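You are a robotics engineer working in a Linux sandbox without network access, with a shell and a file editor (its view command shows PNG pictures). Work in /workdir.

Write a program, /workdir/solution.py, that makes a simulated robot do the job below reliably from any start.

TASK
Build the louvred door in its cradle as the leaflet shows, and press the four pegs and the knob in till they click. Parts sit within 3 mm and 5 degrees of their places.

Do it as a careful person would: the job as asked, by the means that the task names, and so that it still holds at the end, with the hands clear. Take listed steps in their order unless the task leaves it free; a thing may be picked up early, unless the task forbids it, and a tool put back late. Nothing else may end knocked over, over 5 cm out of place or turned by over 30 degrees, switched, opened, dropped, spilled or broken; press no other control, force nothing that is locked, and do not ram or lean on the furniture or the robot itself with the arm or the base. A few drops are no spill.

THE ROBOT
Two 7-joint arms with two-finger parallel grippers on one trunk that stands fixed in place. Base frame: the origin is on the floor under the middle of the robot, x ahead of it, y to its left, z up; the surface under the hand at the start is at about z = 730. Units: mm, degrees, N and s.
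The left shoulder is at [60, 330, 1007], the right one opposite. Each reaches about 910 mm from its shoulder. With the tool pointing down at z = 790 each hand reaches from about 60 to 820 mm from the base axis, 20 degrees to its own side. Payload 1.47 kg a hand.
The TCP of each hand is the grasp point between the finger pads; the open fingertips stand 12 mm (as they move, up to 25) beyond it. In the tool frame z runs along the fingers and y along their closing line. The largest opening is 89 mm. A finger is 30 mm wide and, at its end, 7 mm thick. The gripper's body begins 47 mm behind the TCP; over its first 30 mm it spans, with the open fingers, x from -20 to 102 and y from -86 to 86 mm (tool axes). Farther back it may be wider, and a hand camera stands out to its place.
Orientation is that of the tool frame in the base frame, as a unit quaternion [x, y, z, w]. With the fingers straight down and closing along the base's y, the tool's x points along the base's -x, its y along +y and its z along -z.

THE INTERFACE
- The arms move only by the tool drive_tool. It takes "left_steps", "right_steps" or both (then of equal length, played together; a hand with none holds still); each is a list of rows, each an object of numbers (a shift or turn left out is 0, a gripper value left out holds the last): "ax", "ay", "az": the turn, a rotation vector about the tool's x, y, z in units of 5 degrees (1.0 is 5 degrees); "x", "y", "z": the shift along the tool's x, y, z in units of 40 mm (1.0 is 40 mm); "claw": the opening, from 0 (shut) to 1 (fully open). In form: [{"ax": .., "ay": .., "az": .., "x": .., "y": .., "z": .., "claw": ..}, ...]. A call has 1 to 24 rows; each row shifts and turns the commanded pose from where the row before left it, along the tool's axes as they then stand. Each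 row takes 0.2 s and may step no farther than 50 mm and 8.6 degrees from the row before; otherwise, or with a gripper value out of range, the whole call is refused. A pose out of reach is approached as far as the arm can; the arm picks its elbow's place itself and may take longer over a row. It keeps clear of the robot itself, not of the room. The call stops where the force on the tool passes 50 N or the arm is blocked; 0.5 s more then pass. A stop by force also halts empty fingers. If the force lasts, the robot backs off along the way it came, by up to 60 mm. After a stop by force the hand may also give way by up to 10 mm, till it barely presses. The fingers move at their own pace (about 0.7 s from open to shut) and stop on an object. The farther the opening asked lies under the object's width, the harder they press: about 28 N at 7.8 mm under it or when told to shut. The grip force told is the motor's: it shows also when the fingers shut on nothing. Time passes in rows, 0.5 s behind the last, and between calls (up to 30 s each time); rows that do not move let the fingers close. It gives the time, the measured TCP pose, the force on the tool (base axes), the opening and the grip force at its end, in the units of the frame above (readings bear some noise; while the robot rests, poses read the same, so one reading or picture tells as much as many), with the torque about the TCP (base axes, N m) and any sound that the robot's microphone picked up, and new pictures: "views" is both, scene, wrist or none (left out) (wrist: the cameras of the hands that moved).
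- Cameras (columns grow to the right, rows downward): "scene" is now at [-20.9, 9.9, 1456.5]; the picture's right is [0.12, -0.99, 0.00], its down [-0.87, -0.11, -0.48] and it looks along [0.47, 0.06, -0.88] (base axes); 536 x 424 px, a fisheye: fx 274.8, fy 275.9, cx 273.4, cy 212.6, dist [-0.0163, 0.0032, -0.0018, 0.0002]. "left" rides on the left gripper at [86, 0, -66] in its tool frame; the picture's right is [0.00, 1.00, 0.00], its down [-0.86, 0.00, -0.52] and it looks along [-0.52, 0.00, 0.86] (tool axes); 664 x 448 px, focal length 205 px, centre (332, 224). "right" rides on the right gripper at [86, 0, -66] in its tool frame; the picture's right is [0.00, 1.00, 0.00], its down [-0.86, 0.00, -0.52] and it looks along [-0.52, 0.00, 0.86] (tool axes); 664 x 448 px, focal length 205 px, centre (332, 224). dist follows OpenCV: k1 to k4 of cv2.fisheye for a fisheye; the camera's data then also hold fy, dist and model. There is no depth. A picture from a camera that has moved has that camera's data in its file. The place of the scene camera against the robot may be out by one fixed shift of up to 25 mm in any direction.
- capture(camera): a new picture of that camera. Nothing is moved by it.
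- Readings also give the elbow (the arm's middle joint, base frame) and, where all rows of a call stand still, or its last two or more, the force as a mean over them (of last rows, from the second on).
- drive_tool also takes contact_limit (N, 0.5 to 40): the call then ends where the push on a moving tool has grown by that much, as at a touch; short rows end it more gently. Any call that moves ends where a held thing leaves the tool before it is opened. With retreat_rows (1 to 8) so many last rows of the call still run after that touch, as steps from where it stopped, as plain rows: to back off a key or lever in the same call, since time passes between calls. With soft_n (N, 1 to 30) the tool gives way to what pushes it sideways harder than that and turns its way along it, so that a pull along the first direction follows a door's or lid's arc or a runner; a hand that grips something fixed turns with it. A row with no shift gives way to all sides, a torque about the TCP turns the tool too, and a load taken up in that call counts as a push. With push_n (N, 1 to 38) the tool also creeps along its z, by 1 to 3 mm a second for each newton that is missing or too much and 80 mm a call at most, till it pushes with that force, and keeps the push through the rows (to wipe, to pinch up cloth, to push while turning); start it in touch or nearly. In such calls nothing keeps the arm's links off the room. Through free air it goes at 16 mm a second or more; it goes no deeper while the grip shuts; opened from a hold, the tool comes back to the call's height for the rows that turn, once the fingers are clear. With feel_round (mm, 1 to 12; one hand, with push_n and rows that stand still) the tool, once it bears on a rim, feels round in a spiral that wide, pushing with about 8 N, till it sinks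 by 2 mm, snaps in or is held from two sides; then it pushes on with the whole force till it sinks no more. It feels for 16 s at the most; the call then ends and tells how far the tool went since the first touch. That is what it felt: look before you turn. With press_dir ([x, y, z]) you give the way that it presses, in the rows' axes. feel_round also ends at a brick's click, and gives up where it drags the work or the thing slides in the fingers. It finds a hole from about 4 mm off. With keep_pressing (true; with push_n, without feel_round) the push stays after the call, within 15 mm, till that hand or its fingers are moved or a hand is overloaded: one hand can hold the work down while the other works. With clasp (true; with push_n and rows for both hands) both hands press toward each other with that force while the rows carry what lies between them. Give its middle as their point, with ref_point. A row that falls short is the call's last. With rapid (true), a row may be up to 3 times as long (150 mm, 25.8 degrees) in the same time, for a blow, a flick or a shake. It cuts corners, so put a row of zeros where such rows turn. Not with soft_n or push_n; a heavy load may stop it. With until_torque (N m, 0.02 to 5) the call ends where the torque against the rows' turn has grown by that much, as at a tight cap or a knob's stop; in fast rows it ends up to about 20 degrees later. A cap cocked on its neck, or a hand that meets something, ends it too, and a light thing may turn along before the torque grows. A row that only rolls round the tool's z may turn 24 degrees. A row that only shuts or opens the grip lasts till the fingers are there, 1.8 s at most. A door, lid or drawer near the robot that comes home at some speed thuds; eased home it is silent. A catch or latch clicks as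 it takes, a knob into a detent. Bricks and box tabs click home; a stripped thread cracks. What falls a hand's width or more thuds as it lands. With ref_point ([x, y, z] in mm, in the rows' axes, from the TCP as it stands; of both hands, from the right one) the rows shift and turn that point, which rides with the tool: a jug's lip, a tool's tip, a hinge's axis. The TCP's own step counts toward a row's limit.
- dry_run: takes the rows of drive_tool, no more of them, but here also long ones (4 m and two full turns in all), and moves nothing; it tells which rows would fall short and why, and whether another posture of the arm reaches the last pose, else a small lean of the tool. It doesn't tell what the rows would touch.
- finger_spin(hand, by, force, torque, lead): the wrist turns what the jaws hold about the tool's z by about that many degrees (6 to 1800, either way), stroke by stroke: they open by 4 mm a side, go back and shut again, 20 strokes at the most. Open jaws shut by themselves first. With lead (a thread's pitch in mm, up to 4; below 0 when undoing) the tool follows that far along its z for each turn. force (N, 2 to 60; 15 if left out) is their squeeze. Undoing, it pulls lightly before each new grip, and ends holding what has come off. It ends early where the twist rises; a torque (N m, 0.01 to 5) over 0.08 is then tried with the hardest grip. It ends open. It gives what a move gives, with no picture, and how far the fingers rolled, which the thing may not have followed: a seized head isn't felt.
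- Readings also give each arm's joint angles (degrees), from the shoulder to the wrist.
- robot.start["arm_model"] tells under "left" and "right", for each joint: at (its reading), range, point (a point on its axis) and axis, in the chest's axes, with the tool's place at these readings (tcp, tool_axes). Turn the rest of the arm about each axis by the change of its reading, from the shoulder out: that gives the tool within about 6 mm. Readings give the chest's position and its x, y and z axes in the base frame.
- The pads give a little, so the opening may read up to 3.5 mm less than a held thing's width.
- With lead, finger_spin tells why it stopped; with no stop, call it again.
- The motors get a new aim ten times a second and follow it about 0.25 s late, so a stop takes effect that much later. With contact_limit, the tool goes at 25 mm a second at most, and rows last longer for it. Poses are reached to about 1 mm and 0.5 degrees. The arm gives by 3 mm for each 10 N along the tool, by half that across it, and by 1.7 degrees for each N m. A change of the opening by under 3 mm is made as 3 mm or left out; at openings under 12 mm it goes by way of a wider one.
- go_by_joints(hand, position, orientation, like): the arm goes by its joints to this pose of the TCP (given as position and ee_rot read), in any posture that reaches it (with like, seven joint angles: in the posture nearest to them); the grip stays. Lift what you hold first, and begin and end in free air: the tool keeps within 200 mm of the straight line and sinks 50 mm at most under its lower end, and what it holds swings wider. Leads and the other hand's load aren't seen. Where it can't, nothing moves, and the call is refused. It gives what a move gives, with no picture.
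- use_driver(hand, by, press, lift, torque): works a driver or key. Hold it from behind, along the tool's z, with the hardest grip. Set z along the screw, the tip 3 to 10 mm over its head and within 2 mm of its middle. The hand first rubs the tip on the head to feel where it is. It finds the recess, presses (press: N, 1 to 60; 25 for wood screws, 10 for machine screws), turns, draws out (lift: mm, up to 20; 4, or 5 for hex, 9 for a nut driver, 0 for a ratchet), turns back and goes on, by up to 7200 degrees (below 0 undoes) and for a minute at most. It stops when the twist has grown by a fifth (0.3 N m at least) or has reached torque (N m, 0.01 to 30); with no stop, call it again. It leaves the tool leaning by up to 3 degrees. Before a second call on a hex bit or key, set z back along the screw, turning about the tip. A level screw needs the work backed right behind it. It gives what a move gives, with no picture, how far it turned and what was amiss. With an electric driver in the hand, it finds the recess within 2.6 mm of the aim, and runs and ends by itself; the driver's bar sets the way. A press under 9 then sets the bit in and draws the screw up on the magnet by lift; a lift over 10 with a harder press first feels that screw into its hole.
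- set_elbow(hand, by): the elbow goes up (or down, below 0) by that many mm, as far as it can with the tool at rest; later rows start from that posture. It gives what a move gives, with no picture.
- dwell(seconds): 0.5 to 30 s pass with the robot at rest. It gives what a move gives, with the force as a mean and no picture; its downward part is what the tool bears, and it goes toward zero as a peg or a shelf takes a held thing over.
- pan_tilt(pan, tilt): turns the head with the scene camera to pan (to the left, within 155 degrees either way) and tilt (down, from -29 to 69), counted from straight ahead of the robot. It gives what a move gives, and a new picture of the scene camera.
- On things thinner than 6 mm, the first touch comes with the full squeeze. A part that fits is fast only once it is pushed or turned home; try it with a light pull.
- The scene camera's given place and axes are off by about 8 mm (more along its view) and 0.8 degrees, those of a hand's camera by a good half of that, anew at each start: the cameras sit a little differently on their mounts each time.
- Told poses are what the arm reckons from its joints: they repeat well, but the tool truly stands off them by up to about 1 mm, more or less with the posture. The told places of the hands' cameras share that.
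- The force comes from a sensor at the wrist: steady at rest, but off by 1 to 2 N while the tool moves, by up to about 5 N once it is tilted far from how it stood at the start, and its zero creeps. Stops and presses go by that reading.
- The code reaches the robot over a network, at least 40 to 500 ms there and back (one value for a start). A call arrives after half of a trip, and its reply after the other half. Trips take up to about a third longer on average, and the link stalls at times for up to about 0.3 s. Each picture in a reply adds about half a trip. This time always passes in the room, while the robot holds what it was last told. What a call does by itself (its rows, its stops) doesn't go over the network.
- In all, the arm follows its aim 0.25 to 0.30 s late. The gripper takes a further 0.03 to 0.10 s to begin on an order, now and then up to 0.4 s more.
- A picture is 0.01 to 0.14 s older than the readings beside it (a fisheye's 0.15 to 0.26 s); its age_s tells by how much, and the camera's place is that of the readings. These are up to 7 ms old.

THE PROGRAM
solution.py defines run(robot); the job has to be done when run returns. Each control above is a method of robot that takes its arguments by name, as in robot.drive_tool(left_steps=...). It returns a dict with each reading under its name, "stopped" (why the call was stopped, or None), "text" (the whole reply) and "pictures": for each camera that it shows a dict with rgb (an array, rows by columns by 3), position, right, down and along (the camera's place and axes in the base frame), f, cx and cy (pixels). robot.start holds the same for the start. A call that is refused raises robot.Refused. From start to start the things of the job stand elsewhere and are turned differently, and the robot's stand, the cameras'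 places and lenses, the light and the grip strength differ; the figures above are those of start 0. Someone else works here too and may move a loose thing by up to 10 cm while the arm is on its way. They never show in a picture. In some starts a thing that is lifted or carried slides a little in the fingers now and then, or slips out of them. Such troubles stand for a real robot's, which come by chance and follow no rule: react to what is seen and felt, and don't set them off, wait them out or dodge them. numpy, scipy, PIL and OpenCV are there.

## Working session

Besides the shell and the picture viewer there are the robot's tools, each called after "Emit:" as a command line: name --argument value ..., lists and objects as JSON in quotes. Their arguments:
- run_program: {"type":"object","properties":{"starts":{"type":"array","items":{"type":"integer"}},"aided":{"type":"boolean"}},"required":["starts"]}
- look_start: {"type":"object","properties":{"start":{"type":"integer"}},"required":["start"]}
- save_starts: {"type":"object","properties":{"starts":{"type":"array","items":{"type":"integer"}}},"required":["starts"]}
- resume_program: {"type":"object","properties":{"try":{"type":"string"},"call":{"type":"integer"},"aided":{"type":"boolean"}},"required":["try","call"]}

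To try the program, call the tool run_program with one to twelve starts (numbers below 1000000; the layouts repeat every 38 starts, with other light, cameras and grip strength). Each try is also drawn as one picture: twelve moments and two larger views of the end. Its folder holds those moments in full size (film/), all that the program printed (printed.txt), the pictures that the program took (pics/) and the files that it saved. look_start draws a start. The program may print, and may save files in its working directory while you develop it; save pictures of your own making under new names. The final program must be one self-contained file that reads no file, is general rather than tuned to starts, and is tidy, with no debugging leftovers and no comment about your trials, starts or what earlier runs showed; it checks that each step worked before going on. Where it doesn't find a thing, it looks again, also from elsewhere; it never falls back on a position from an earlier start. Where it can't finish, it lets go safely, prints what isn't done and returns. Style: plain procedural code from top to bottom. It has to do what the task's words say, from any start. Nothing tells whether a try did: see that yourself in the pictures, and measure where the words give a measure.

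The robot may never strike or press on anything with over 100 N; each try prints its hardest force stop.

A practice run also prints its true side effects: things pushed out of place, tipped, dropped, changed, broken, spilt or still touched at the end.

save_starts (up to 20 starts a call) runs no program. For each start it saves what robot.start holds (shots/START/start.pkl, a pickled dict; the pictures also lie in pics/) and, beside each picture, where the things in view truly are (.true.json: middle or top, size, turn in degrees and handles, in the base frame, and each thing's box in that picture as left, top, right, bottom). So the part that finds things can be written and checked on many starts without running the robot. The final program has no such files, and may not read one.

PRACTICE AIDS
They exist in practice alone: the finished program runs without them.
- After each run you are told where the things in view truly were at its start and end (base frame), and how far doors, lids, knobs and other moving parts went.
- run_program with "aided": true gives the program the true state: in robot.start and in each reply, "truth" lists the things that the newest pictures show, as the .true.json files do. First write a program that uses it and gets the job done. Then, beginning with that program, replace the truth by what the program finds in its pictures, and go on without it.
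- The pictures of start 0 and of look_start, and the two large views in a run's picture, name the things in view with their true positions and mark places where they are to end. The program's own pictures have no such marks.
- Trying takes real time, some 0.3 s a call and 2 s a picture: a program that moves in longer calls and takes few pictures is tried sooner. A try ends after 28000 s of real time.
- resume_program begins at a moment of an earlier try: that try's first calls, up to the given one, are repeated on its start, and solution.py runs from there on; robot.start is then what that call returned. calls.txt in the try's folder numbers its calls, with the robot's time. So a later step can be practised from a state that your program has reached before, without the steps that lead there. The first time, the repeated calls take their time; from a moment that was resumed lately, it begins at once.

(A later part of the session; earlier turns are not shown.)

```bash
cd /workdir && wc -l src/* && cat src/70_job.py
```

```text
   88 src/10_head.py
  231 src/20_models.py
  188 src/30_vision.py
  381 src/40_find.py
  365 src/50_plan.py
  210 src/60_move.py
  491 src/70_job.py
 1954 total


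# ---------------------------------------------------------------- picking and placing

def check_part(hand, part):
    """Looks at a part from close by and corrects its pose. Tells by how much."""
    views, before = [look(hand)], part['pose']
    blocks = [freedom([the(kind)], (3, 3, 0.7), (0.05, 0.05, 1)) for kind in FIXTURES[1:]]
    fit(views, [freedom([part], (3, 3, 0.7), 2)] + blocks, (5, 4, 2, 1.5))
    if part['kind'] == 'peg' or merit(views, part) < 0.33:
        search_near(views, part)
    if part['kind'] == 'peg':
        settle(part)
    if merit(views, part) < 0.25:
        raise Trouble(f"the {part['kind']} is not where it was")
    return apart(part['kind'], part['pose'], before)


def lift(part, unloaded):
    """Draws a gripped part up. One that jams in its block and takes that along is put back. Tells whether it came free."""
    hand, start = part['hand'], tool_pose(part['hand'])
    for height in (12, 26, LIFT):
        glide_freely(hand, shift(height * Z) @ start, 7)
        if unloaded - reading(hand, 'force')[2] > 1.8 + weight(part['kind']):
            glide(hand, start, 4, 8)
            let_go(part)
            part['pose'] = part['origin']
            return False
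    return True


def pick(plan):
    """Takes a part as planned. Tells whether it did: one that lies a little differently needs a new plan."""
    hand, part = plan['hand'], plan['part']
    part['pose'] = plan['pose']
    travel(hand, plan['posture'])
    set_opening(hand, plan['opening'])
    if check_part(hand, part) > 6:
        return False
    goal = part['pose'] @ plan['tool']
    glide_freely(hand, backed(goal, 22))
    glide_freely(hand, backed(goal, 12), 5, 6)
    unloaded = reading(hand, 'force')[2]
    near_bench = clearance(hand_solids(shift(-2.5 * Z)[None] @ goal, plan['opening']), hard_solids(part))[0, :2].min() < 0
    if glide(hand, shift(-2.5 * near_bench * Z) @ goal, 3, 4) > 7:
        raise Trouble('the fingers were held up')
    set_opening(hand, 0)
    width = reading(hand, 'grip_width')
    if part['kind'] == 'peg' and abs(width + plan['width'] - 20) < 1.2:    # it lies the other way round
        part['pose'] = part['pose'] @ spin(180 * X)
        set_opening(hand, plan['opening'])
        glide_freely(hand, backed(goal, HOVER), 12)
        return False
    if not plan['width'] - 4 < width < plan['width'] + 2:
        raise Trouble(f"the {part['kind']} was missed")
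    slack = inverse(tool_pose(hand)) @ goal
    grip = frame(turn(turn_of(slack[:3, :3]) * Y), slack[:3, 3] * (1, 0, 1)) @ inverse(plan['tool'])
    part.update(hand=hand, grip=grip, gripped=grip, taken=goal, pads=plan['pads'], width=plan['width'], origin=part['pose'])
    return lift(part, unloaded)


def check_grip(part, views, wary=1):
    """Works out how the held part sits in the fingers: it may have slid down in them, or swung about the pads."""
    kind, tool, pads = part['kind'], views[-1]['tool'], shift(part['pads'])
    views = [dict(view, tool=np.eye(4), edges=edge_map(view)) for view in views]
    downs = [np.degrees(np.arctan2(-T[2, 0], -T[2, 2])) for T in (part['taken'], tool)]
    down, slide, swing = np.array(list(itertools.product(downs, range(0, 33, 2), np.arange(-30, 30.1, 0.75)))).T
    hidden = (kind == 'slat') | SHAPES[kind]['round'] & (norm(np.cross(turn(down[:, None] * Y) @ Z, unit(part['pads'] - CAMERA[:3, 3]))) < 0.5)
    down, slide, swing = (values[~hidden | (slide == 0)] for values in (down, slide, swing))
    moves = frame(turn(swing[:, None] * Y), slide[:, None] * (turn(down[:, None] * Y) @ Z))
    grips = pads @ moves @ inverse(pads) @ part['gripped']
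    between = solids(shift(fingertip(part['width']) * Z), np.array([centred(24, 1, -34, -4)]))
    out = clearance(solids(grips, SHAPES[kind]['boxes']), between).min(1) > 0
    doubt = (0.15 * wary + out) * (slide + abs(swing) > 0) + 0.02 * np.sqrt(abs(swing))
    chosen = [doubt.argmin(), apart(kind, grips, part['grip']).argmin()]
    for k in np.argsort(doubt / 2 - pose_scores(views, kind, grips, 200, False))[:200]:
        if len(chosen) < 8 and apart(kind, grips[chosen], grips[k]).min() > 3:
            chosen.append(k)
    tried, usual = [], agreement(views, dict(kind=kind, pose=part['gripped']))[1] / len(views) + 20
    for k in set(chosen):
        guess = dict(kind=kind, pose=grips[k])
        fit(views, [freedom([guess], (0.8, 0.2, 0.6), (0.3, 0.5, 0.4), pads)], (2.5, 1.5) if kind == 'slat' else (5, 4, 2, 1.5))
        hits, total = agreement(views, guess)
        tried.append(((hits - 0.35 * total) / usual - doubt[k], guess['pose']))
    part['grip'] = max(tried, key=lambda pair: pair[0])[1]
    part['pose'] = tool @ part['grip']


def check_owner(view, owner):
    """Looks where the block or the door stands that a part is to go into."""
    level_door()
    things = [owner] if 'block' in owner['kind'] else [owner, the('cradle')]
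    fit([view], [freedom([owner], 2, 0.3)] if 'block' in owner['kind'] else door_freedoms())
    if max(support([view], thing) for thing in things) < 0.25:
        raise Trouble(f"the {things[-1]['kind']} is not where it was")


def plan_placing(part, berths):
    """For a held part: a berth, with the way round that the part goes in, and the posture at a gate in front of it."""
    hand, kind = part['hand'], part['kind']
    grasp = dict(tool=inverse(part['grip'])[None], width=np.array([part['width']]), contact=np.zeros((1, 3)), narrow=np.zeros(1))
    legs, costs = (values[0] for values in place_options(part, grasp, berths))
    options = np.argsort(costs + stretch(hand, legs))[:48]
    total = costs[options] + postures(hand, legs[options])[1]
    options = options[np.argsort(total)[:min(6, np.isfinite(total).sum())]]
    if not len(options):
        return None
    chosen = [berths[k * len(berths) // len(costs)] for k in options]
    compass = turn(np.arange(0, 360, 22.5)[:, None] * Z) @ X
    ways = 45 * np.array([np.r_[compass, unit(compass + Z), [mouth_pose(berth, kind)[1]]] for berth in chosen])
    path = shift(np.linspace(0, ways, 6, axis=2)) @ legs[options, 0][:, None, None]
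    movers = solids(path, gripper_boxes(part['width'])), solids(path @ part['grip'], SHAPES[kind]['boxes'])
    gap = clearance(joined(movers), joined([hard_solids(), clutter_solids()])).min(-1)
    cost = costs[options, None] + np.exp(-gap / 3).sum(-1) + 4 * np.exp(-gap[..., -1] / 8) + ways[..., 0] / 200 + stretch(hand, path)
    i, j = np.unravel_index(np.argsort(cost, axis=None)[:50], cost.shape)
    q, effort = postures(hand, np.concatenate([path[i, j, -1:], legs[options[i]]], 1))
    k = (cost[i, j] + effort).argmin()
    if np.isfinite(cost[i, j][k] + effort[k]):
        mouth, way = mouth_pose(chosen[i[k]], kind)
        return dict(chosen[i[k]], turned=inverse(shift(STAND_OFF * way) @ mouth) @ legs[options[i[k]], 0] @ part['grip']), q[k]


def aim(part, berth, aside=(0, 0)):
    """The tool pose that puts the held part at a berth's mouth, and the direction out of the berth."""
    mouth, way = mouth_pose(berth, part['kind'])
    goal = mouth @ berth['turned'] @ inverse(part['grip'])
    along_pads = unit(np.cross(way, goal[:3, 1] + 0.01 * goal[:3, 0]))
    return shift(aside[0] * np.cross(along_pads, way) + aside[1] * along_pads) @ goal, way


def misses(part, berth, aside=(0, 0)):
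    """For two corners of the held part's leading end, the way from there to their places at the berth's mouth."""
    low, high = min(SHAPES[part['kind']]['boxes'], key=lambda box: box[0, 2])
    corners = apply(part['grip'] @ inverse(berth['turned']), np.array([low, [*high[:2], low[2]]]))
    return apply(aim(part, berth, aside)[0], corners) - apply(tool_pose(part['hand']), corners)


def depth_in(part, berth):
    return misses(part, berth).mean(0) @ aim(part, berth)[1]


def advance(part, berth, depth, step, limit):
    """Moves the held part along a berth's axis to this depth, or till it is pushed back."""
    way = (depth_in(part, berth) - depth) * aim(part, berth)[1]
    glide(part['hand'], shift(way) @ tool_pose(part['hand']), step, limit)


def come_in(part, berth, wary):
    """Brings the held part from its gate to the berth, and looks at both on the way."""
    hand, views = part['hand'], []
    for share in (0.5, 1, 1):
        views.append(look(hand))
        check_grip(part, views, wary)
        check_owner(views[-1], berth['owner'])
        goal, way = aim(part, berth)
        goal = shift(STAND_OFF * way) @ goal
        if len(views) < 3:
            glide_freely(hand, shift((1 - share) * np.cross(np.cross(way, reading(hand, 'position') - goal[:3, 3]), way)) @ goal, 5, 6)


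def line_up(part, berth, aside):
    """Brings the held part in line just short of the berth. The arm does not heed very small steps, so it nods."""
    hand, (goal, way) = part['hand'], aim(part, berth, aside)
    for count, height in enumerate((7, 4, 7, 4, 7, 4)):
        error = np.cross(np.cross(way, misses(part, berth, aside)), way)
        if count and norm(error).max() < 0.45 + 0.04 * count:
            break
        lag = (0.35 * bool(count)) * -error.mean(0)
        askew = not count or norm(error - error.mean(0)).max() > 0.3
        level = shift(misses(part, berth, aside).mean(0)) @ tool_pose(hand)
        if glide(hand, shift(height * way + lag) @ (goal if askew else level), 5, 5) > 3:
            break


def feel_slide(part, berth):
    """Sets the held part down beside its berth, to feel how far it has slid in the fingers."""
    goal, way = aim(part, berth)
    glide(part['hand'], shift(STAND_OFF * way - 5 * berth['owner']['pose'][:3, 0]) @ goal)
    advance(part, berth, 30, 3, 4)
    slid = shift(depth_in(part, berth) * way @ tool_pose(part['hand'])[:3, :3])
    part.update(grip=slid @ part['grip'], gripped=slid @ part['gripped'])
    advance(part, berth, -STAND_OFF, 10, None)


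def tap(part, berth, aside):
    """Tries to push the held part into its berth, this far aside of where it is seen. Tells how far it stopped short."""
    hand, force, push = part['hand'], FITS[part['kind']][2], berth['push']
    line_up(part, berth, aside)
    advance(part, berth, push + 2, 2, force)
    if 'stile' in part['kind'] and depth_in(part, berth) < push - 1.5:
        inward = -aim(part, berth)[1] @ tool_pose(hand)[:3, :3]
        command('drive_tool', **{hand + '_steps': [{}] * 3}, push_n=10, feel_round=3, press_dir=inward.tolist())
        return push - 1 - depth_in(part, berth)
    before = 1.5
    while before + 0.6 < depth_in(part, berth) < push - 1:
        before = depth_in(part, berth)
        advance(part, berth, push + 2, 2, force * (1.7 if before > 5 else 1.2))
    return push - depth_in(part, berth)


# Where to try in each round, aside of where the berth is seen: across the pads and along them, where the part may have swung.
TAPS = (((0, 0), (0, 0), (0, 1.7), (0, -1.7)), ((0, 0), (1.1, 0), (-1.1, 0), (0, 3.2), (0, -3.2)),
        ((0, 0), (1.1, -1.7), (-1.1, 1.7), (1.1, 1.7), (-1.1, -1.7)), ((0, 0), (0, 4.8), (0, -4.8), (2, 0), (-2, 0)))


def insert(part, berth):
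    """Lines the held part up by eye and feels it into its berth. After some misses it starts again from the gate."""
    hand, kind = part['hand'], part['kind']
    gate = tool_pose(hand)
    for number, taps in enumerate(TAPS):
        come_in(part, berth, 3 if number == 1 else 1)
        if kind == 'slat' and number:
            feel_slide(part, berth)
        for aside in taps[:1] if 'stile' in kind else taps:
            if tap(part, berth, aside) < (4.5 if number and kind == 'peg' else 1.5):
                return
            if depth_in(part, berth) < -3:
                break
            advance(part, berth, -7, 10, None)
        advance(part, berth, -STAND_OFF, 10, None)
        glide_freely(hand, gate, 5, 6)
    raise Trouble(f'the {kind} would not go in')


def let_go(part):
    hand = part['hand']
    del part['grip']
    set_opening(hand, letting_go(part['width']))
    glide_freely(hand, backed(tool_pose(hand), HOVER), 12)


def place(part, berths):
    """Puts the held part into one of the berths. Tells which, or None if the way it is held suits none."""
    plan = plan_placing(part, berths)
    if plan:
        berth, posture = plan
        travel(part['hand'], posture)
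        insert(part, berth)
        let_go(part)
        return berth


def resting_places(kind):
    """The free berths in and on the blocks from which a part can be taken again with a better grip."""
    if kind not in STORES:
        return []
    block, slots = the(STORES[kind][0]), STORES[kind][1] * (kind != 'peg')
    berths = [dict(owner=block, pose=pose, way=Z, depth=FITS[kind][0], push=FITS[kind][1]) for pose in slots]
    berths += [dict(owner=block, pose=pose, way=Z, depth=2, push=0) for pose in LAID_DOWN.get(kind, [])]
    others = solids_of([t for t in without(*held()) if t['kind'] in COUNTS])
    return [berth for berth in berths if clearance(solids(block['pose'] @ berth['pose'], SHAPES[kind]['boxes']), others).min() > 8]


def put_down(part):
    """Frees the hand of a part: into its block if that can be done, else where it was taken."""
    berth = place(part, resting_places(part['kind'])) if resting_places(part['kind']) else None
    if berth:
        part.update(pose=berth['owner']['pose'] @ berth['pose'], stored=True)
        return
    goal = part['origin'] @ inverse(part['grip'])
    travel_to_any(part['hand'], (shift(LIFT * Z) @ goal)[None])
    glide(part['hand'], shift(-2 * Z) @ goal, 4, 5)
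    let_go(part)


# ---------------------------------------------------------------- the door

PINNED = turn(-90 * Y)
# The leaflet's steps: the part, its pose in the cradle's frame and the part that takes it.
STEPS = ([('hinge stile', shift((0, 0, 67)), 'cradle')]
         + [('rail', shift((0, y, 144)), 'hinge stile') for y in RAIL_Y[::-1]]
         + [('slat', frame(turn(SLANT * Z), (0, y, 138.3)), 'hinge stile') for y in SLAT_Y[::-1]]
         + [('knob stile', shift((0, 0, 221)), 'hinge stile')]
         + [('peg', frame(PINNED, (-13, y, z)), stile) for z, stile in ((216, 'knob stile'), (72, 'hinge stile')) for y in RAIL_Y]
         + [('knob', frame(PINNED, (-20.5, 0, 221 + KNOB_Z)), 'knob stile')])


def door_berth(kind, seat, owner):
    owner = the(owner)
    pose = inverse(owner.get('seat', np.eye(4))) @ seat
    return dict(owner=owner, pose=pose, way=pose[:3, 2], depth=FITS[kind][0], push=FITS[kind][1])


def look_at_door(hand):
    views = [look(hand)]
    level_door()
    fit(views, door_freedoms())
    return views


def seen_in_seat(views, part, seat):
    """How well the pictures show a part in or a little above its seat, and how far it stands out of it."""
    home, tried = the('cradle')['pose'] @ seat, []
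    for proud in (0, 5, 10):
        part['pose'] = home @ shift(proud * Z)
        fit(views, [freedom([part], (0.5, 0.5, 3), 1, part['pose'])], (2, 1.5))
        tried.append((merit(views, part), part['pose']))
    value, part['pose'] = max(tried, key=lambda pair: pair[0])
    return value, (inverse(home) @ part['pose'])[2, 3]


def check_seat(hand, part, seat):
    """Looks whether a part that was let go is in its seat, if in doubt from elsewhere too."""
    value, proud = seen_in_seat(look_at_door(hand), part, seat)
    if value < 0.35:
        value, proud = seen_in_seat(look_closely(apply(the('cradle')['pose'] @ shift(seat[:3, 3]), np.array([[-110, -40, 0], [-110, 40, 0]])), TABLE + 290), part, seat)
    if value < 0.3:
        raise Trouble(f"the {part['kind']} is not in its seat")
    return proud


def press_home(part):
    """Pinches a peg or the knob against the back of the door till it clicks, since a push would move the cradle."""
    head = part['seat'] @ shift(SHAPES[part['kind']]['boxes'][..., 2].max() * Z)
    span = (34 if part['kind'] == 'peg' else 14) - head[0, 3]
    pads = [spin(yaw * Z) @ spin(side * X) @ shift((aside, 0, lead - fingertip(span + 4)))
            for side in (-90, 90) for yaw in range(0, 360, 10) for aside in (-7, 0, 7) for lead in (8, 12, 16)]
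    in_door = head @ shift(-span / 2 * Z) @ np.array(pads)
    level_door()
    closed, proud = the('cradle')['pose'] @ in_door, min(4, (89 - span) / 2 - 4) * (the('cradle')['pose'] @ head)[:3, 2]
    tools = shift(proud) @ closed
    cost = risk([(backed(tools, back), 89) for back in (0, 20, HOVER)] + [(closed, span + 6)], hard_solids(part))
    _, hand, posture, k = easiest_way(np.stack([backed(tools, HOVER), tools], 1), cost)
    if not hand:
        raise Trouble(f"no way to press the {part['kind']}")
    set_opening(hand, 89)
    travel(hand, posture)
    look_at_door(hand)
    goal = the('cradle')['pose'] @ in_door[k]
    glide_freely(hand, backed(shift(proud) @ goal, 25))
    glide_freely(hand, shift(proud) @ goal, 4, 4.5)
    glide(hand, goal)
    for _ in range(5):
        clicked = 'heard' in set_opening(hand, 0)['text']
        width = reading(hand, 'grip_width')
        set_opening(hand, width + 10)
        if clicked or width < span - 1.5:
            break
    set_opening(hand, 89)
    glide_freely(hand, backed(tool_pose(hand), HOVER))
    if width < span - 8:
        del part['seat']
    if not clicked and not span - 5 < width < span - 1.5:
        raise Trouble(f"the {part['kind']} did not click")
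    part['home'] = True


def best_plan(parts, berths):
    """A plan for the first of these parts that allows an easy one, or else the best there is."""
    plans = []
    for part in parts:
        plans += filter(None, [plan_transfer(part, berths)])
        if plans and plans[-1]['cost'] < EASY:
            break
    return min(plans, key=lambda plan: plan['cost'], default=None)


def plan_part(parts, berths):
    """A plan that brings one of these parts to a berth, or first into its block if that is much easier."""
    kind, direct = parts[0]['kind'], best_plan(parts, berths)
    if direct and direct['cost'] < (TIGHT if kind == 'peg' else EASY) or not resting_places(kind):
        return direct
    staged = best_plan([t for t in parts if not (direct and 'stored' in t)], resting_places(kind))
    return dict(staged, staged=True) if staged and (not direct or staged['cost'] + 5 < direct['cost']) else direct


def displace(things, move):
    for thing in things:
        thing['pose'] = shift(move) @ thing['pose']


def shoves_for(part):
    """The small moves that may free a part: a block away from it, once at most along each side, or the part itself."""
    for block in map(the, FIXTURES[1:]):
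        gap = clearance(solids_of([part]), solids_of([block]), 100).min()
        for axis, side in itertools.product((0, 1), (-26, 26)):
            move = side * block['pose'][:3, axis]
            then = clearance(solids_of([part]), solids(shift(move) @ block['pose'], SHAPES[block['kind']]['boxes']), 100).min()
            if -6 < gap < 40 and then > gap + 15 and not any(abs(unit(move) @ way) > 0.7 for way in block.get('shoved', [])):
                yield block, move, gap / 8
    for yaw in range(-90, 91, 45):
        yield part, turn(yaw * Z) @ (22 * X), 8


def plan_room(parts, berths, limit):
    """The shove after which one of these parts would be easiest to take, if that costs less than the limit."""
    best = None
    for part in parts:
        for thing, move, doubt in shoves_for(part):
            moved, (effort, *how) = riders(thing), plan_shove(thing, move)
            others = joined([solids_of(without(*moved)), clutter_solids()])
            before, extra = clearance(solids_of([thing]), others).min(), doubt + effort / 2
            displace(moved, move)
            if extra + 7 < limit and effort < RASH and clearance(solids_of([thing]), others).min() > min(3, before - 0.5):
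                plan = plan_part([part], berths)
                cost = extra + min(plan['cost'] if plan else np.inf, RASH)
                if cost < limit:
                    best, limit = (thing, move, *how), cost
            displace(moved, -move)
    return best


def shove(thing, move, hand, posture, start):
    set_opening(hand, 0)
    travel(hand, posture)
    glide_freely(hand, backed(start, 25))
    glide_freely(hand, start, 4, 5)
    glide(hand, shift(move + 4 * unit(move)) @ start, 2.5, 12)
    displace(riders(thing), reading(hand, 'position') - start[:3, 3] - 4 * unit(move))
    thing['shoved'] = thing.get('shoved', []) + [unit(move)]
    glide_freely(hand, shift(-3 * unit(move)) @ backed(tool_pose(hand), HOVER), 12)


def build_in(kind, seat, owner):
    """Brings a loose part of this kind into a seat. One that lies badly is first given room, or put into its block."""
    for _ in range(8):
        level_door()
        parts = sorted(loose(kind), key=lambda t: t['pose'][:3, 3] @ (0.2, -1, -3))
        if not parts:
            raise Trouble(f'no {kind} was found')
        berths = [door_berth(kind, seat, owner)]
        plan = plan_part(parts, berths)
        cost = plan['cost'] if plan else np.inf
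        room = cost > TIGHT and kind in STORES and plan_room(parts, berths, cost if cost < RASH else np.inf)
        if room:
            shove(*room)
            survey_closely(kind) if SHAPES[kind]['round'] else survey()
            continue
        if cost > RASH:
            raise Trouble(f'no way to grip a {kind}')
        if not pick(plan):
            continue
        part = plan['part']
        if kind != 'slat':
            check_grip(part, [look(plan['hand'])])
        if 'staged' not in plan and place(part, berths):
            if not SHAPES[kind]['round']:
                check_seat(plan['hand'], part, seat)
            part['seat'] = seat
            return
        put_down(part)
    raise Trouble(f'no {kind} could be brought to its seat')


def recover():
    """Frees the hands and finds everything anew."""
    for part in held():
        put_down(part)
    if STATE['working']:
        hand = STATE['working']
        set_opening(hand, max(12.2, reading(hand, 'grip_width') + 6))
        glide(hand, backed(tool_pose(hand), 40), 5, 8)
    survey()


def do_step(kind, seat, owner):
    if not any(t['seat'] is seat for t in built()):
        if seat is STEPS[-5][1]:
            survey()
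        if SHAPES[kind]['round'] and (not loose(kind) or kind == 'peg' and not STATE['looked closely']):
            survey_closely(kind)
        build_in(kind, seat, owner)
    for part in built():
        if SHAPES[part['kind']]['round'] and 'home' not in part:
            press_home(part)


def work(steps, prepare):
    troubles = 0
    while steps and troubles < 6:
        try:
            if prepare:
                prepare()
            do_step(*steps[0])
            steps, prepare = steps[1:], None
        except (Trouble, STATE['robot'].Refused) as trouble:
            print(f'{steps[0][0]}: {trouble}')
            troubles, prepare = troubles + 1, recover
    if steps:
        print('Not done:', ', '.join(kind for kind, _, _ in steps))
    with suppress(Trouble):
        for part in held():
            put_down(part)
        park()


def run(robot):
    STATE.update(robot=robot, readings=robot.start, working='right')
    MOUNT.update({hand: CAMERA for hand in HANDS})
    load_arms(robot.start)
    work(STEPS, survey)
```

```bash
cd /workdir && cat src/60_move.py && cat src/10_head.py && cat dev/tail.py
```

```text
# ---------------------------------------------------------------- moving and looking

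def command(name, **arguments):
    """Gives the robot an order and keeps its readings. A held part follows the hand."""
    reply = STATE['readings'] = getattr(STATE['robot'], name)(**arguments)
    for part in held():
        part['pose'] = tool_pose(part['hand']) @ part['grip']
        if reading(part['hand'], 'grip_width') < max(1, part['width'] - 6):
            del part['grip']
            raise Trouble(f"the {part['kind']} slipped out")
    return reply


def glide(hand, goal, step=25, limit=None):
    """Moves the tool straight to a pose, with a limit only till it is pushed back that hard. Tells how far it fell short."""
    relative = inverse(tool_pose(hand)) @ goal
    way, rotation = relative[:3, 3], turn_of(relative[:3, :3])
    count = int(min(24, 1 + max(norm(way) / step, norm(rotation) / 5)))
    shifts = way @ turn(np.arange(count)[:, None] * rotation / count)
    rows = [dict(zip(('x', 'y', 'z', 'ax', 'ay', 'az'), (np.r_[s / 40, rotation / 5] / count).tolist())) for s in shifts]
    command('drive_tool', **{hand + '_steps': rows}, **({'contact_limit': limit} if limit else {}))
    return norm(reading(hand, 'position') - goal[:3, 3])


def glide_freely(hand, goal, step=25, limit=None):
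    if glide(hand, goal, step, limit) > 7:
        raise Trouble('the hand was held up')


def set_opening(hand, width):
    return command('drive_tool', **{hand + '_steps': [{'claw': min(1, float(width) / 89)}]})


def travel(hand, posture):
    """Takes an arm to a posture round all that is known, once the other arm is out of the way."""
    if STATE.get('working') == other(hand):
        park()
    STATE['working'], refused = hand, []
    route = list(find_path(hand, posture, refused))
    while route:
        q = route.pop(0)
        goal = forward(hand, q[None])[0][0]
        try:
            command('go_by_joints', hand=hand, position=goal[:3, 3].tolist(), like=q.tolist(),
                    orientation=Rotation.from_matrix(goal[:3, :3]).as_quat().tolist())
        except STATE['robot'].Refused as refusal:
            refused.append(np.array([reading(hand, 'joint angles'), q]))
            if len(refused) > 8:
                raise Trouble('the arm found no way') from refusal
            route = list(find_path(hand, posture, refused))
            continue
        if norm(reading(hand, 'position') - goal[:3, 3]) > 10:
            raise Trouble('the arm was held up')


def travel_to_any(hand, tools):
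    """Takes the tool to whichever of these poses is easiest to reach."""
    q, cost = postures(hand, tools[:, None])
    if not np.isfinite(cost).any():
        raise Trouble('out of reach')
    travel(hand, q[(cost + abs(q - reading(hand, 'joint angles')).max(1) / 100).argmin()])


def park():
    hand = STATE.get('working')
    if hand:
        side = 1 if hand == 'left' else -1
        travel_to_any(hand, frame(pointing(60 * side), (300, 480 * side, 1130))[None])
        STATE['working'] = None


def look(hand):
    reply = command('drive_tool', **{hand + '_steps': [{}]}, views='wrist')
    return make_view(hand, reply['pictures'][hand], reply)


# Where each hand's camera stands to see the whole bench: x, y and the tool's yaw.
LOOKOUTS = {'left': ((300, 330, 25), (300, 130, 25), (450, 130, 25), (450, 330, 25), (430, 120, 90), (560, 200, 160)),
            'right': ((280, -240, -25), (280, -20, -25), (470, -20, -25), (470, -240, -25), (400, 0, -90), (560, -100, -160))}


def look_over_bench(scatter):
    """Pictures of the whole bench, taken from above all that may stand on it."""
    views, CLUTTER[:] = [], [((200, -700, TABLE), (1000, 700, 975))]
    for hand in HANDS:
        set_opening(hand, 0)
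        for x, y, yaw in LOOKOUTS[hand]:
            place = np.array([x, y, 1100]) + RANDOM.uniform(-scatter, scatter, 3) * (1, 1, 0)
            travel_to_any(hand, (frame(pointing(yaw, -15), place) @ shift(-CAMERA[:3, 3]))[None])
            views.append(look(hand))
    return views


def look_closely(points, height):
    """Pictures from straight above each of these points, by the hand on their side, as low as is safe."""
    hand, views = HANDS[int(points[:, 1].mean() < 100)], []
    set_opening(hand, 0)
    for point in points:
        for rise in (0, 50, 100, 200):
            place = point * (1, 1, 0) + (height + rise) * Z
            tools = frame([pointing(yaw, -10) for yaw in range(0, 360, 45)], place) @ shift(-CAMERA[:3, 3])
            tools = tools[clearance(hand_solids(tools, 0), joined([hard_solids(), clutter_solids()])).min(1) > 19]
            if len(tools) and np.isfinite(postures(hand, tools[:, None])[1]).any():
                with suppress(Trouble):
                    travel_to_any(hand, tools)
                    views.append(look(hand))
                    break
    return views


# ---------------------------------------------------------------- keeping track of things

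def built():
    return [t for t in THINGS if 'seat' in t]


def loose(kind):
    return [t for t in all_of(kind) if 'seat' not in t]


def level_door():
    """Sets the cradle flat on the bench and what is built into its seats."""
    cradle = the('cradle')
    cradle['pose'] = upright(cradle['pose'], TABLE)
    for part in built():
        part['pose'] = cradle['pose'] @ part['seat']


def door_freedoms(shifts=2):
    play = [freedom([t], 0.25, 0.08) if 'stile' in t['kind'] else freedom([t], 0.5, 0.6) for t in built()]
    return [freedom([the('cradle')] + built(), shifts, 0.25)] + play


def fit_all(views, calibrate=False):
    door, others = door_freedoms(), without(the('cradle'), *built(), *all_of('rack'))
    free = door + [freedom([t], (5, 5, 0.7), (0.05, 0.05, 2) if t['kind'] in FIXTURES else 2) for t in others]
    fingers = [freedom(sum(map(fingers_in, views), []), 1e-3, 1e-3)] if calibrate else []
    fit(views, free + fingers, calibrate=calibrate)


def find_fixtures(views, calibration=None):
    """Keeps the cradle and blocks where the pictures still show them, and looks for them otherwise."""
    for kind in FIXTURES:
        for fixture in all_of(kind):
            fit(views, door_freedoms(5) if kind == 'cradle' else [freedom([fixture], (5, 5, 0.1), (0.02, 0.02, 3))])
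            if support(views, fixture) < 0.55:
                THINGS[:] = without(fixture)
        search(views, kind, 1 - len(all_of(kind)), 0.3)
        if not all_of(kind):
            raise Trouble(f'the {kind} was not found')
        level_door()
        if calibration:
            fit_all(calibration, calibrate=True)


def find_parts(views, kinds):
    for kind in kinds:
        if kind in STORES and len(all_of(kind)) < COUNTS[kind]:
            take_stock(views, [kind])
        search(views, kind, COUNTS[kind] - len(all_of(kind)), 0.42)
    for stile in loose('hinge stile') + loose('knob stile'):
        if stile['pose'][:3, 0] @ the('cradle')['pose'][:3, 0] < 0:
            stile['pose'] = stile['pose'] @ spin(180 * Z)


def survey():
    """Finds everything anew. The first time it also finds how the cameras sit."""
    park()
    views, first = look_over_bench(0 if not THINGS else 30), not GREY
    THINGS[:] = [t for t in THINGS if 'seat' in t or t['kind'] in FIXTURES + ('rack',)]
    if first:
        start = STATE['robot'].start
        opened = [make_view(hand, start['pictures'][hand], start) for hand in HANDS]
        calibrate_on_fingers(opened + views[::3])
        for view in views:
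            mask_hand(view)
    find_fixtures(views, first and views + opened)
    if first:
        measure_grey(views)
    take_stock(views, STORES)
    if first:
        fit_all(views + opened, calibrate=True)
    find_parts(views, COUNTS)
    stiles = loose('hinge stile') + loose('knob stile')
    if len(stiles) == 2 and not all_of('rack'):
        THINGS.append(dict(kind='rack', pose=upright((stiles[0]['pose'] + stiles[1]['pose']) / 2, TABLE)))
    map_clutter(views)
    STATE['looked closely'] = False


def survey_closely(kind):
    """Looks for small parts from close by: round their block, and then farther afield while none is found."""
    ring = np.array([(x, y * side, 0) for x, side in ((-1, 1), (1, -1)) for y in (1, 0, -1)])
    block, cradle = the('rail block')['pose'], the('cradle')['pose']
    for number, points in enumerate((apply(block, ring * (95, 120, 0)), apply(cradle, ring * (45, 150, 0) - 130 * X),
                                     apply(block, ring * (45, 170, 0) + 220 * X), apply(cradle, ring * (45, 150, 0) - 260 * X))):
        views = look_closely(points + RANDOM.uniform(-12, 12, points.shape), TABLE + 200)
        if not number:
            THINGS[:] = without(*loose('peg'), *loose('knob'))
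            for fixture in FIXTURES[1:]:
                fit(views, [freedom([the(fixture)], (8, 8, 0.1), (0.02, 0.02, 5))], (12, 8, 5, 3))
        level_door()
        fit_all(views)
        find_parts(views, ('knob', 'peg'))
        if loose(kind):
            break
    clear_clutter(loose('peg') + loose('knob'))
    STATE['looked closely'] = True
"""Builds the louvred door in its cradle: hinge stile, rails, slats, knob stile, four pegs, knob.

The hand cameras find every part by fitting edge models to their pictures. Grasps and arm paths are
searched against a box model of the bench, and each part is looked at again once it is let go.
Lengths are mm, angles degrees, poses 4 x 4 matrices in the base frame.
"""
import itertools
from contextlib import suppress

import cv2
import numpy as np
from scipy.sparse.csgraph import dijkstra
from scipy.spatial import cKDTree
from scipy.spatial.transform import Rotation

HANDS = ('left', 'right')
TABLE = 730.0
BENCH = np.array([[150., -620, 722], [900, 700, 1050]])     # the space in which parts are looked for
X, Y, Z = np.eye(3)

THINGS = []     # the known things: kind and pose, with grip while held and seat once built in
CLUTTER = []    # boxes around things that are no part of the job
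MOUNT = {}      # hand -> camera pose in the tool frame
GREY = {}       # hand -> the bench's colour in that camera
ARM = {}        # hand -> kinematic model
GRASPS = {}     # kind of part -> the ways to hold it
STATE = {}      # the robot and its last readings
RANDOM = np.random.default_rng(0)


class Trouble(Exception):
    """A step did not go as planned."""


# ---------------------------------------------------------------- geometry

def turn(vector):
    vector = np.asarray(vector, float)
    return Rotation.from_rotvec(vector.reshape(-1, 3), degrees=True).as_matrix().reshape(vector.shape + (3,))


def turn_of(R):
    return Rotation.from_matrix(R).as_rotvec(degrees=True)


def frame(R=np.eye(3), p=(0, 0, 0)):
    R, p = np.asarray(R, float), np.asarray(p, float)
    T = np.zeros(np.broadcast_shapes(R.shape[:-2], p.shape[:-1]) + (4, 4))
    T[..., :3, :3], T[..., :3, 3], T[..., 3, 3] = R, p, 1
    return T


def shift(vector):
    return frame(p=vector)


def spin(vector):
    return frame(turn(vector))


def twist(six):
    return frame(turn(six[..., 3:]), six[..., :3])


def inverse(T):
    R = np.swapaxes(T[..., :3, :3], -1, -2)
    return frame(R, -(R @ T[..., :3, 3:])[..., 0])


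def apply(T, points):
    return points @ np.swapaxes(T[..., :3, :3], -1, -2) + T[..., None, :3, 3]


def norm(v):
    return np.linalg.norm(v, axis=-1)


def unit(v):
    return v / np.maximum(norm(v), 1e-9)[..., None]


def heading(T):
    return np.degrees(np.arctan2(T[..., 1, 0], T[..., 0, 0]))


def pointing(yaw, pitch=0):
    """A tool that points down, turned by yaw and with its fingers swung forward by pitch."""
    return turn(yaw * Z) @ turn((180 - pitch) * Y)


# ================= development logging
import pickle, copy, time, traceback, os
np.set_printoptions(precision=1, suppress=True, linewidth=200)
_cmd = open('cmd.txt', 'w'); _out = open('out.txt', 'w'); _log = open('log.pkl', 'wb'); D = dict(n=0, tag='', looks=0)
def note(*a, end=' '): _out.write(' '.join(map(str, a)) + end); _out.flush()
def print(*a): note('\n!!', *a, f"@{D['n']}", end='\n')
def fmt(v): return '(' + ' '.join(f'{x:.1f}' for x in np.ravel(v)) + ')'
def six(T): return np.r_[T[:3, 3], turn_of(T[:3, :3])]
def tilt_of(T): return f"{np.degrees(np.arccos(np.clip(-T[2,2],-1,1))):.0f}"
def _wrap(f):
    name = f.__name__[1:]; inner = globals()[name]
    globals()[name] = lambda *a, **k: f(inner, *a, **k)
@_wrap
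def _command(inner, name, **k):
    D['n'] += 1
    try: return inner(name, **k)
    except STATE['robot'].Refused as e: note(f"[refused@{D['n']}]"); _cmd.write(f"REF {k.get('hand')} {np.round(reading(k['hand'], 'joint angles')).tolist()} {np.round(k.get('like', 0)).tolist()} {e}\n"); raise
    finally:
        r = STATE['readings']; st = r.get('stopped')
        for l in r['text'].split('\n'):
            if 'heard' in l: note('<' + l[:40] + '>')
        if st and 'changed by as much' not in st and not k.get('feel_round'): note(f"[stop@{D['n']} {st[:60]}]")
        if k.get('feel_round'): note('<feel ' + (st or '')[30:60] + '>')
        h = k.get('hand') or ('left' if 'left_steps' in k else 'right'); _cmd.write(f"{D['n']} {r['clock']:.0f} {name[:2]} {h[0]} {fmt(r[h+'_position'])} w{r[h+'_grip_width']} f{fmt(r[h+'_force'])} {k.get('contact_limit','')} {(st or '')[:50]}\n"); _cmd.flush()
        if r.get('truth'): D['truth'] = r['truth']
@_wrap
def _look(inner, hand):
    v = inner(hand); D['view'] = v; D['looks'] += 1
    pickle.dump(dict(n=D['n'], tag=D['tag'], hand=hand, tool=v['tool'], width=v['width'], f=v['f'], centre=v['centre'], told=tool_pose(hand), png=cv2.imencode('.png', v['rgb'])[1],
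                     mount=dict(MOUNT), grey=dict(GREY), things=copy.deepcopy([{a: b for a, b in t.items() if a != 'views'} for t in THINGS]), truth=STATE['readings'].get('truth')), _log); _log.flush()
    return v
def stock(): return ' '.join(f"{k[:7]}:{len(all_of(k))}" for k in COUNTS if len(all_of(k)) != COUNTS[k])
@_wrap
def _survey(inner):
    D['tag'] = 'survey'; t = time.process_time(); inner(); note(f"survey t={STATE['readings']['clock']:.0f} cpu={time.process_time()-t:.0f} cradle{fmt(the('cradle')['pose'][:2,3])}", stock(), end='\n')
@_wrap
def _survey_closely(inner, kind):
    D['tag'] = 'close'; inner(kind); note('close', stock(), [int(100 * t.get('merit', 0)) for t in loose(kind)])
@_wrap
def _pick(inner, plan):
    p = plan['part']; D['tag'] = 'pick ' + p['kind']
    note(f"| {plan['hand'][0].upper()} c{plan['cost']:.0f} w{plan['width']:.0f} t{tilt_of(plan['pose']@plan['tool'])}>{tilt_of(plan['place'])}")
    r = inner(plan); D['tag'] = 'grip ' + p['kind']; note(f"g{reading(plan['hand'],'grip_width'):.1f}" if r else 'replan'); return r
@_wrap
def _lift(inner, part, unloaded):
    r = inner(part, unloaded)
    if not r: note('JAM')
    return r
@_wrap
def _check_part(inner, hand, part):
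    try: d = inner(hand, part); note(f"d{d:.1f}"); return d
    finally: note(f"m{100*merit([D['view']], part):.0f}@{D['n']}")
@_wrap
def _check_grip(inner, part, views, wary=1):
    g = part['grip']; inner(part, views, wary); P = shift(part['pads'])
    d = six(inverse(P) @ part['grip'] @ inverse(g) @ P)
    if abs(d).max() > 1.5: note('h' + fmt(d[[0, 2, 4]]) + f"@{D['n']}")
    m = support(views[-1:], part)
    if m < 0.4: note(f"s{100*m:.0f}@{D['n']}")
_ctl = open('ctl.txt', 'w')
def _where(part, berth):
    mouth, way = mouth_pose(berth, part['kind']); tip = SHAPES[part['kind']]['boxes'][..., 2].min() * Z
    rel = inverse(mouth) @ part['pose'] @ inverse(berth['turned']); e = apply(rel, tip[None])[0] - tip
    return fmt(e * (1, 1, -1)) + (fmt(six(rel)[3:]) if 'stile' in part['kind'] else '')
@_wrap
def _line_up(inner, part, berth, aside):
    n = D['n']; inner(part, berth, aside); _ctl.write(f"{part['kind'][:4]} {part['hand']} {D['n']-n} {aside} {_where(part, berth)}\n"); _ctl.flush()
@_wrap
def _tap(inner, part, berth, aside):
    D['tap'] = 1; r = inner(part, berth, aside); D['tap'] = 0
    note(('T' if r < 1.5 else 't') + _where(part, berth)); return r
@_wrap
def _advance(inner, part, berth, depth, step, limit):
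    if D.get('tap') == 2: note('~' + _where(part, berth))
    inner(part, berth, depth, step, limit)
    if D.get('tap'):
        D['tap'] = 2
        if 'stile' in part['kind'] and depth_in(part, berth) < berth['push'] - 1.5: note('~' + _where(part, berth))
@_wrap
def _feel_slide(inner, part, berth):
    g = part['grip']; inner(part, berth); note('felt' + fmt((part['grip'] - g)[[0, 2], 3]))
@_wrap
def _glide(inner, hand, goal, step=25, limit=None):
    r = inner(hand, goal, step, limit)
    if r > 3 and step != 2 and limit != 4: note(f"short{r:.0f}@{D['n']}")
    return r
@_wrap
def _check_seat(inner, hand, part, seat):
    D['tag'] = 'seat ' + part['kind']
    try: d = inner(hand, part, seat); note(f"p{d:.1f}"); return d
    finally: note(f"m{100*merit([D['view']], part):.0f}@{D['n']}")
@_wrap
def _shove(inner, thing, move, hand, posture, start):
    note(f"| shove {thing['kind'][:4]}{fmt(move[:2])}{hand[0]} t{tilt_of(start)}@{D['n']}"); p = thing['pose'][:3, 3]; inner(thing, move, hand, posture, start); note(fmt((thing['pose'][:3, 3] - p)[:2]))
@_wrap
def _press_home(inner, part):
    note('| press'); inner(part)
@_wrap
def _set_opening(inner, hand, width):
    r = inner(hand, width)
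    if width == 0 and reading(hand, 'grip_width') > 44: note(f"{hand[0].upper()} t{tilt_of(tool_pose(hand))} w{reading(hand, 'grip_width'):.1f}/{reading(hand, 'finger_force'):.0f}")
    return r
@_wrap
def _do_step(inner, kind, seat, owner):
    k = [i for i, s in enumerate(STEPS) if s[1] is seat][0]
    pickle.dump((THINGS, CLUTTER, MOUNT, GREY, {a: b for a, b in STATE.items() if a != 'robot' and a != 'readings'}, ARM, k), open(f"state{D['n']}.pkl", 'wb'))
    note(f"{k} {kind[:7]}@{D['n']}")
    try: inner(kind, seat, owner)
    except Trouble:
        pickle.dump((THINGS, CLUTTER, MOUNT, GREY, {a: b for a, b in STATE.items() if a != 'robot' and a != 'readings'}, ARM, k), open(f"state{D['n']}t.pkl", 'wb')); raise
    note(f"t={STATE['readings']['clock']:.0f}", end='\n')
@_wrap
def _run(inner, robot):
    t = time.time()
    try:
        if RESUME:
            T, C, M, G, S, A, k = pickle.load(open(RESUME, 'rb')); THINGS[:] = T; CLUTTER[:] = C; MOUNT.update(M); GREY.update(G); STATE.update({'looked closely': False, **S}); ARM.update(A)
            for p in built(): p['seat'] = [s[1] for s in STEPS if np.allclose(s[1], p['seat'], atol=2)][0]
            D['n'] = int(RESUME.split('state')[1][:-4]); STATE.update(robot=robot, readings=robot.start); work(STEPS[k:UPTO], None)
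        else:
            del STEPS[UPTO:]; inner(robot)
    except Exception: note(traceback.format_exc()[-700:])
    note(f"end t={STATE['readings']['clock']:.0f} real={time.time()-t:.0f} cpu={time.process_time():.0f} looks={D['looks']}", end='\n')
```

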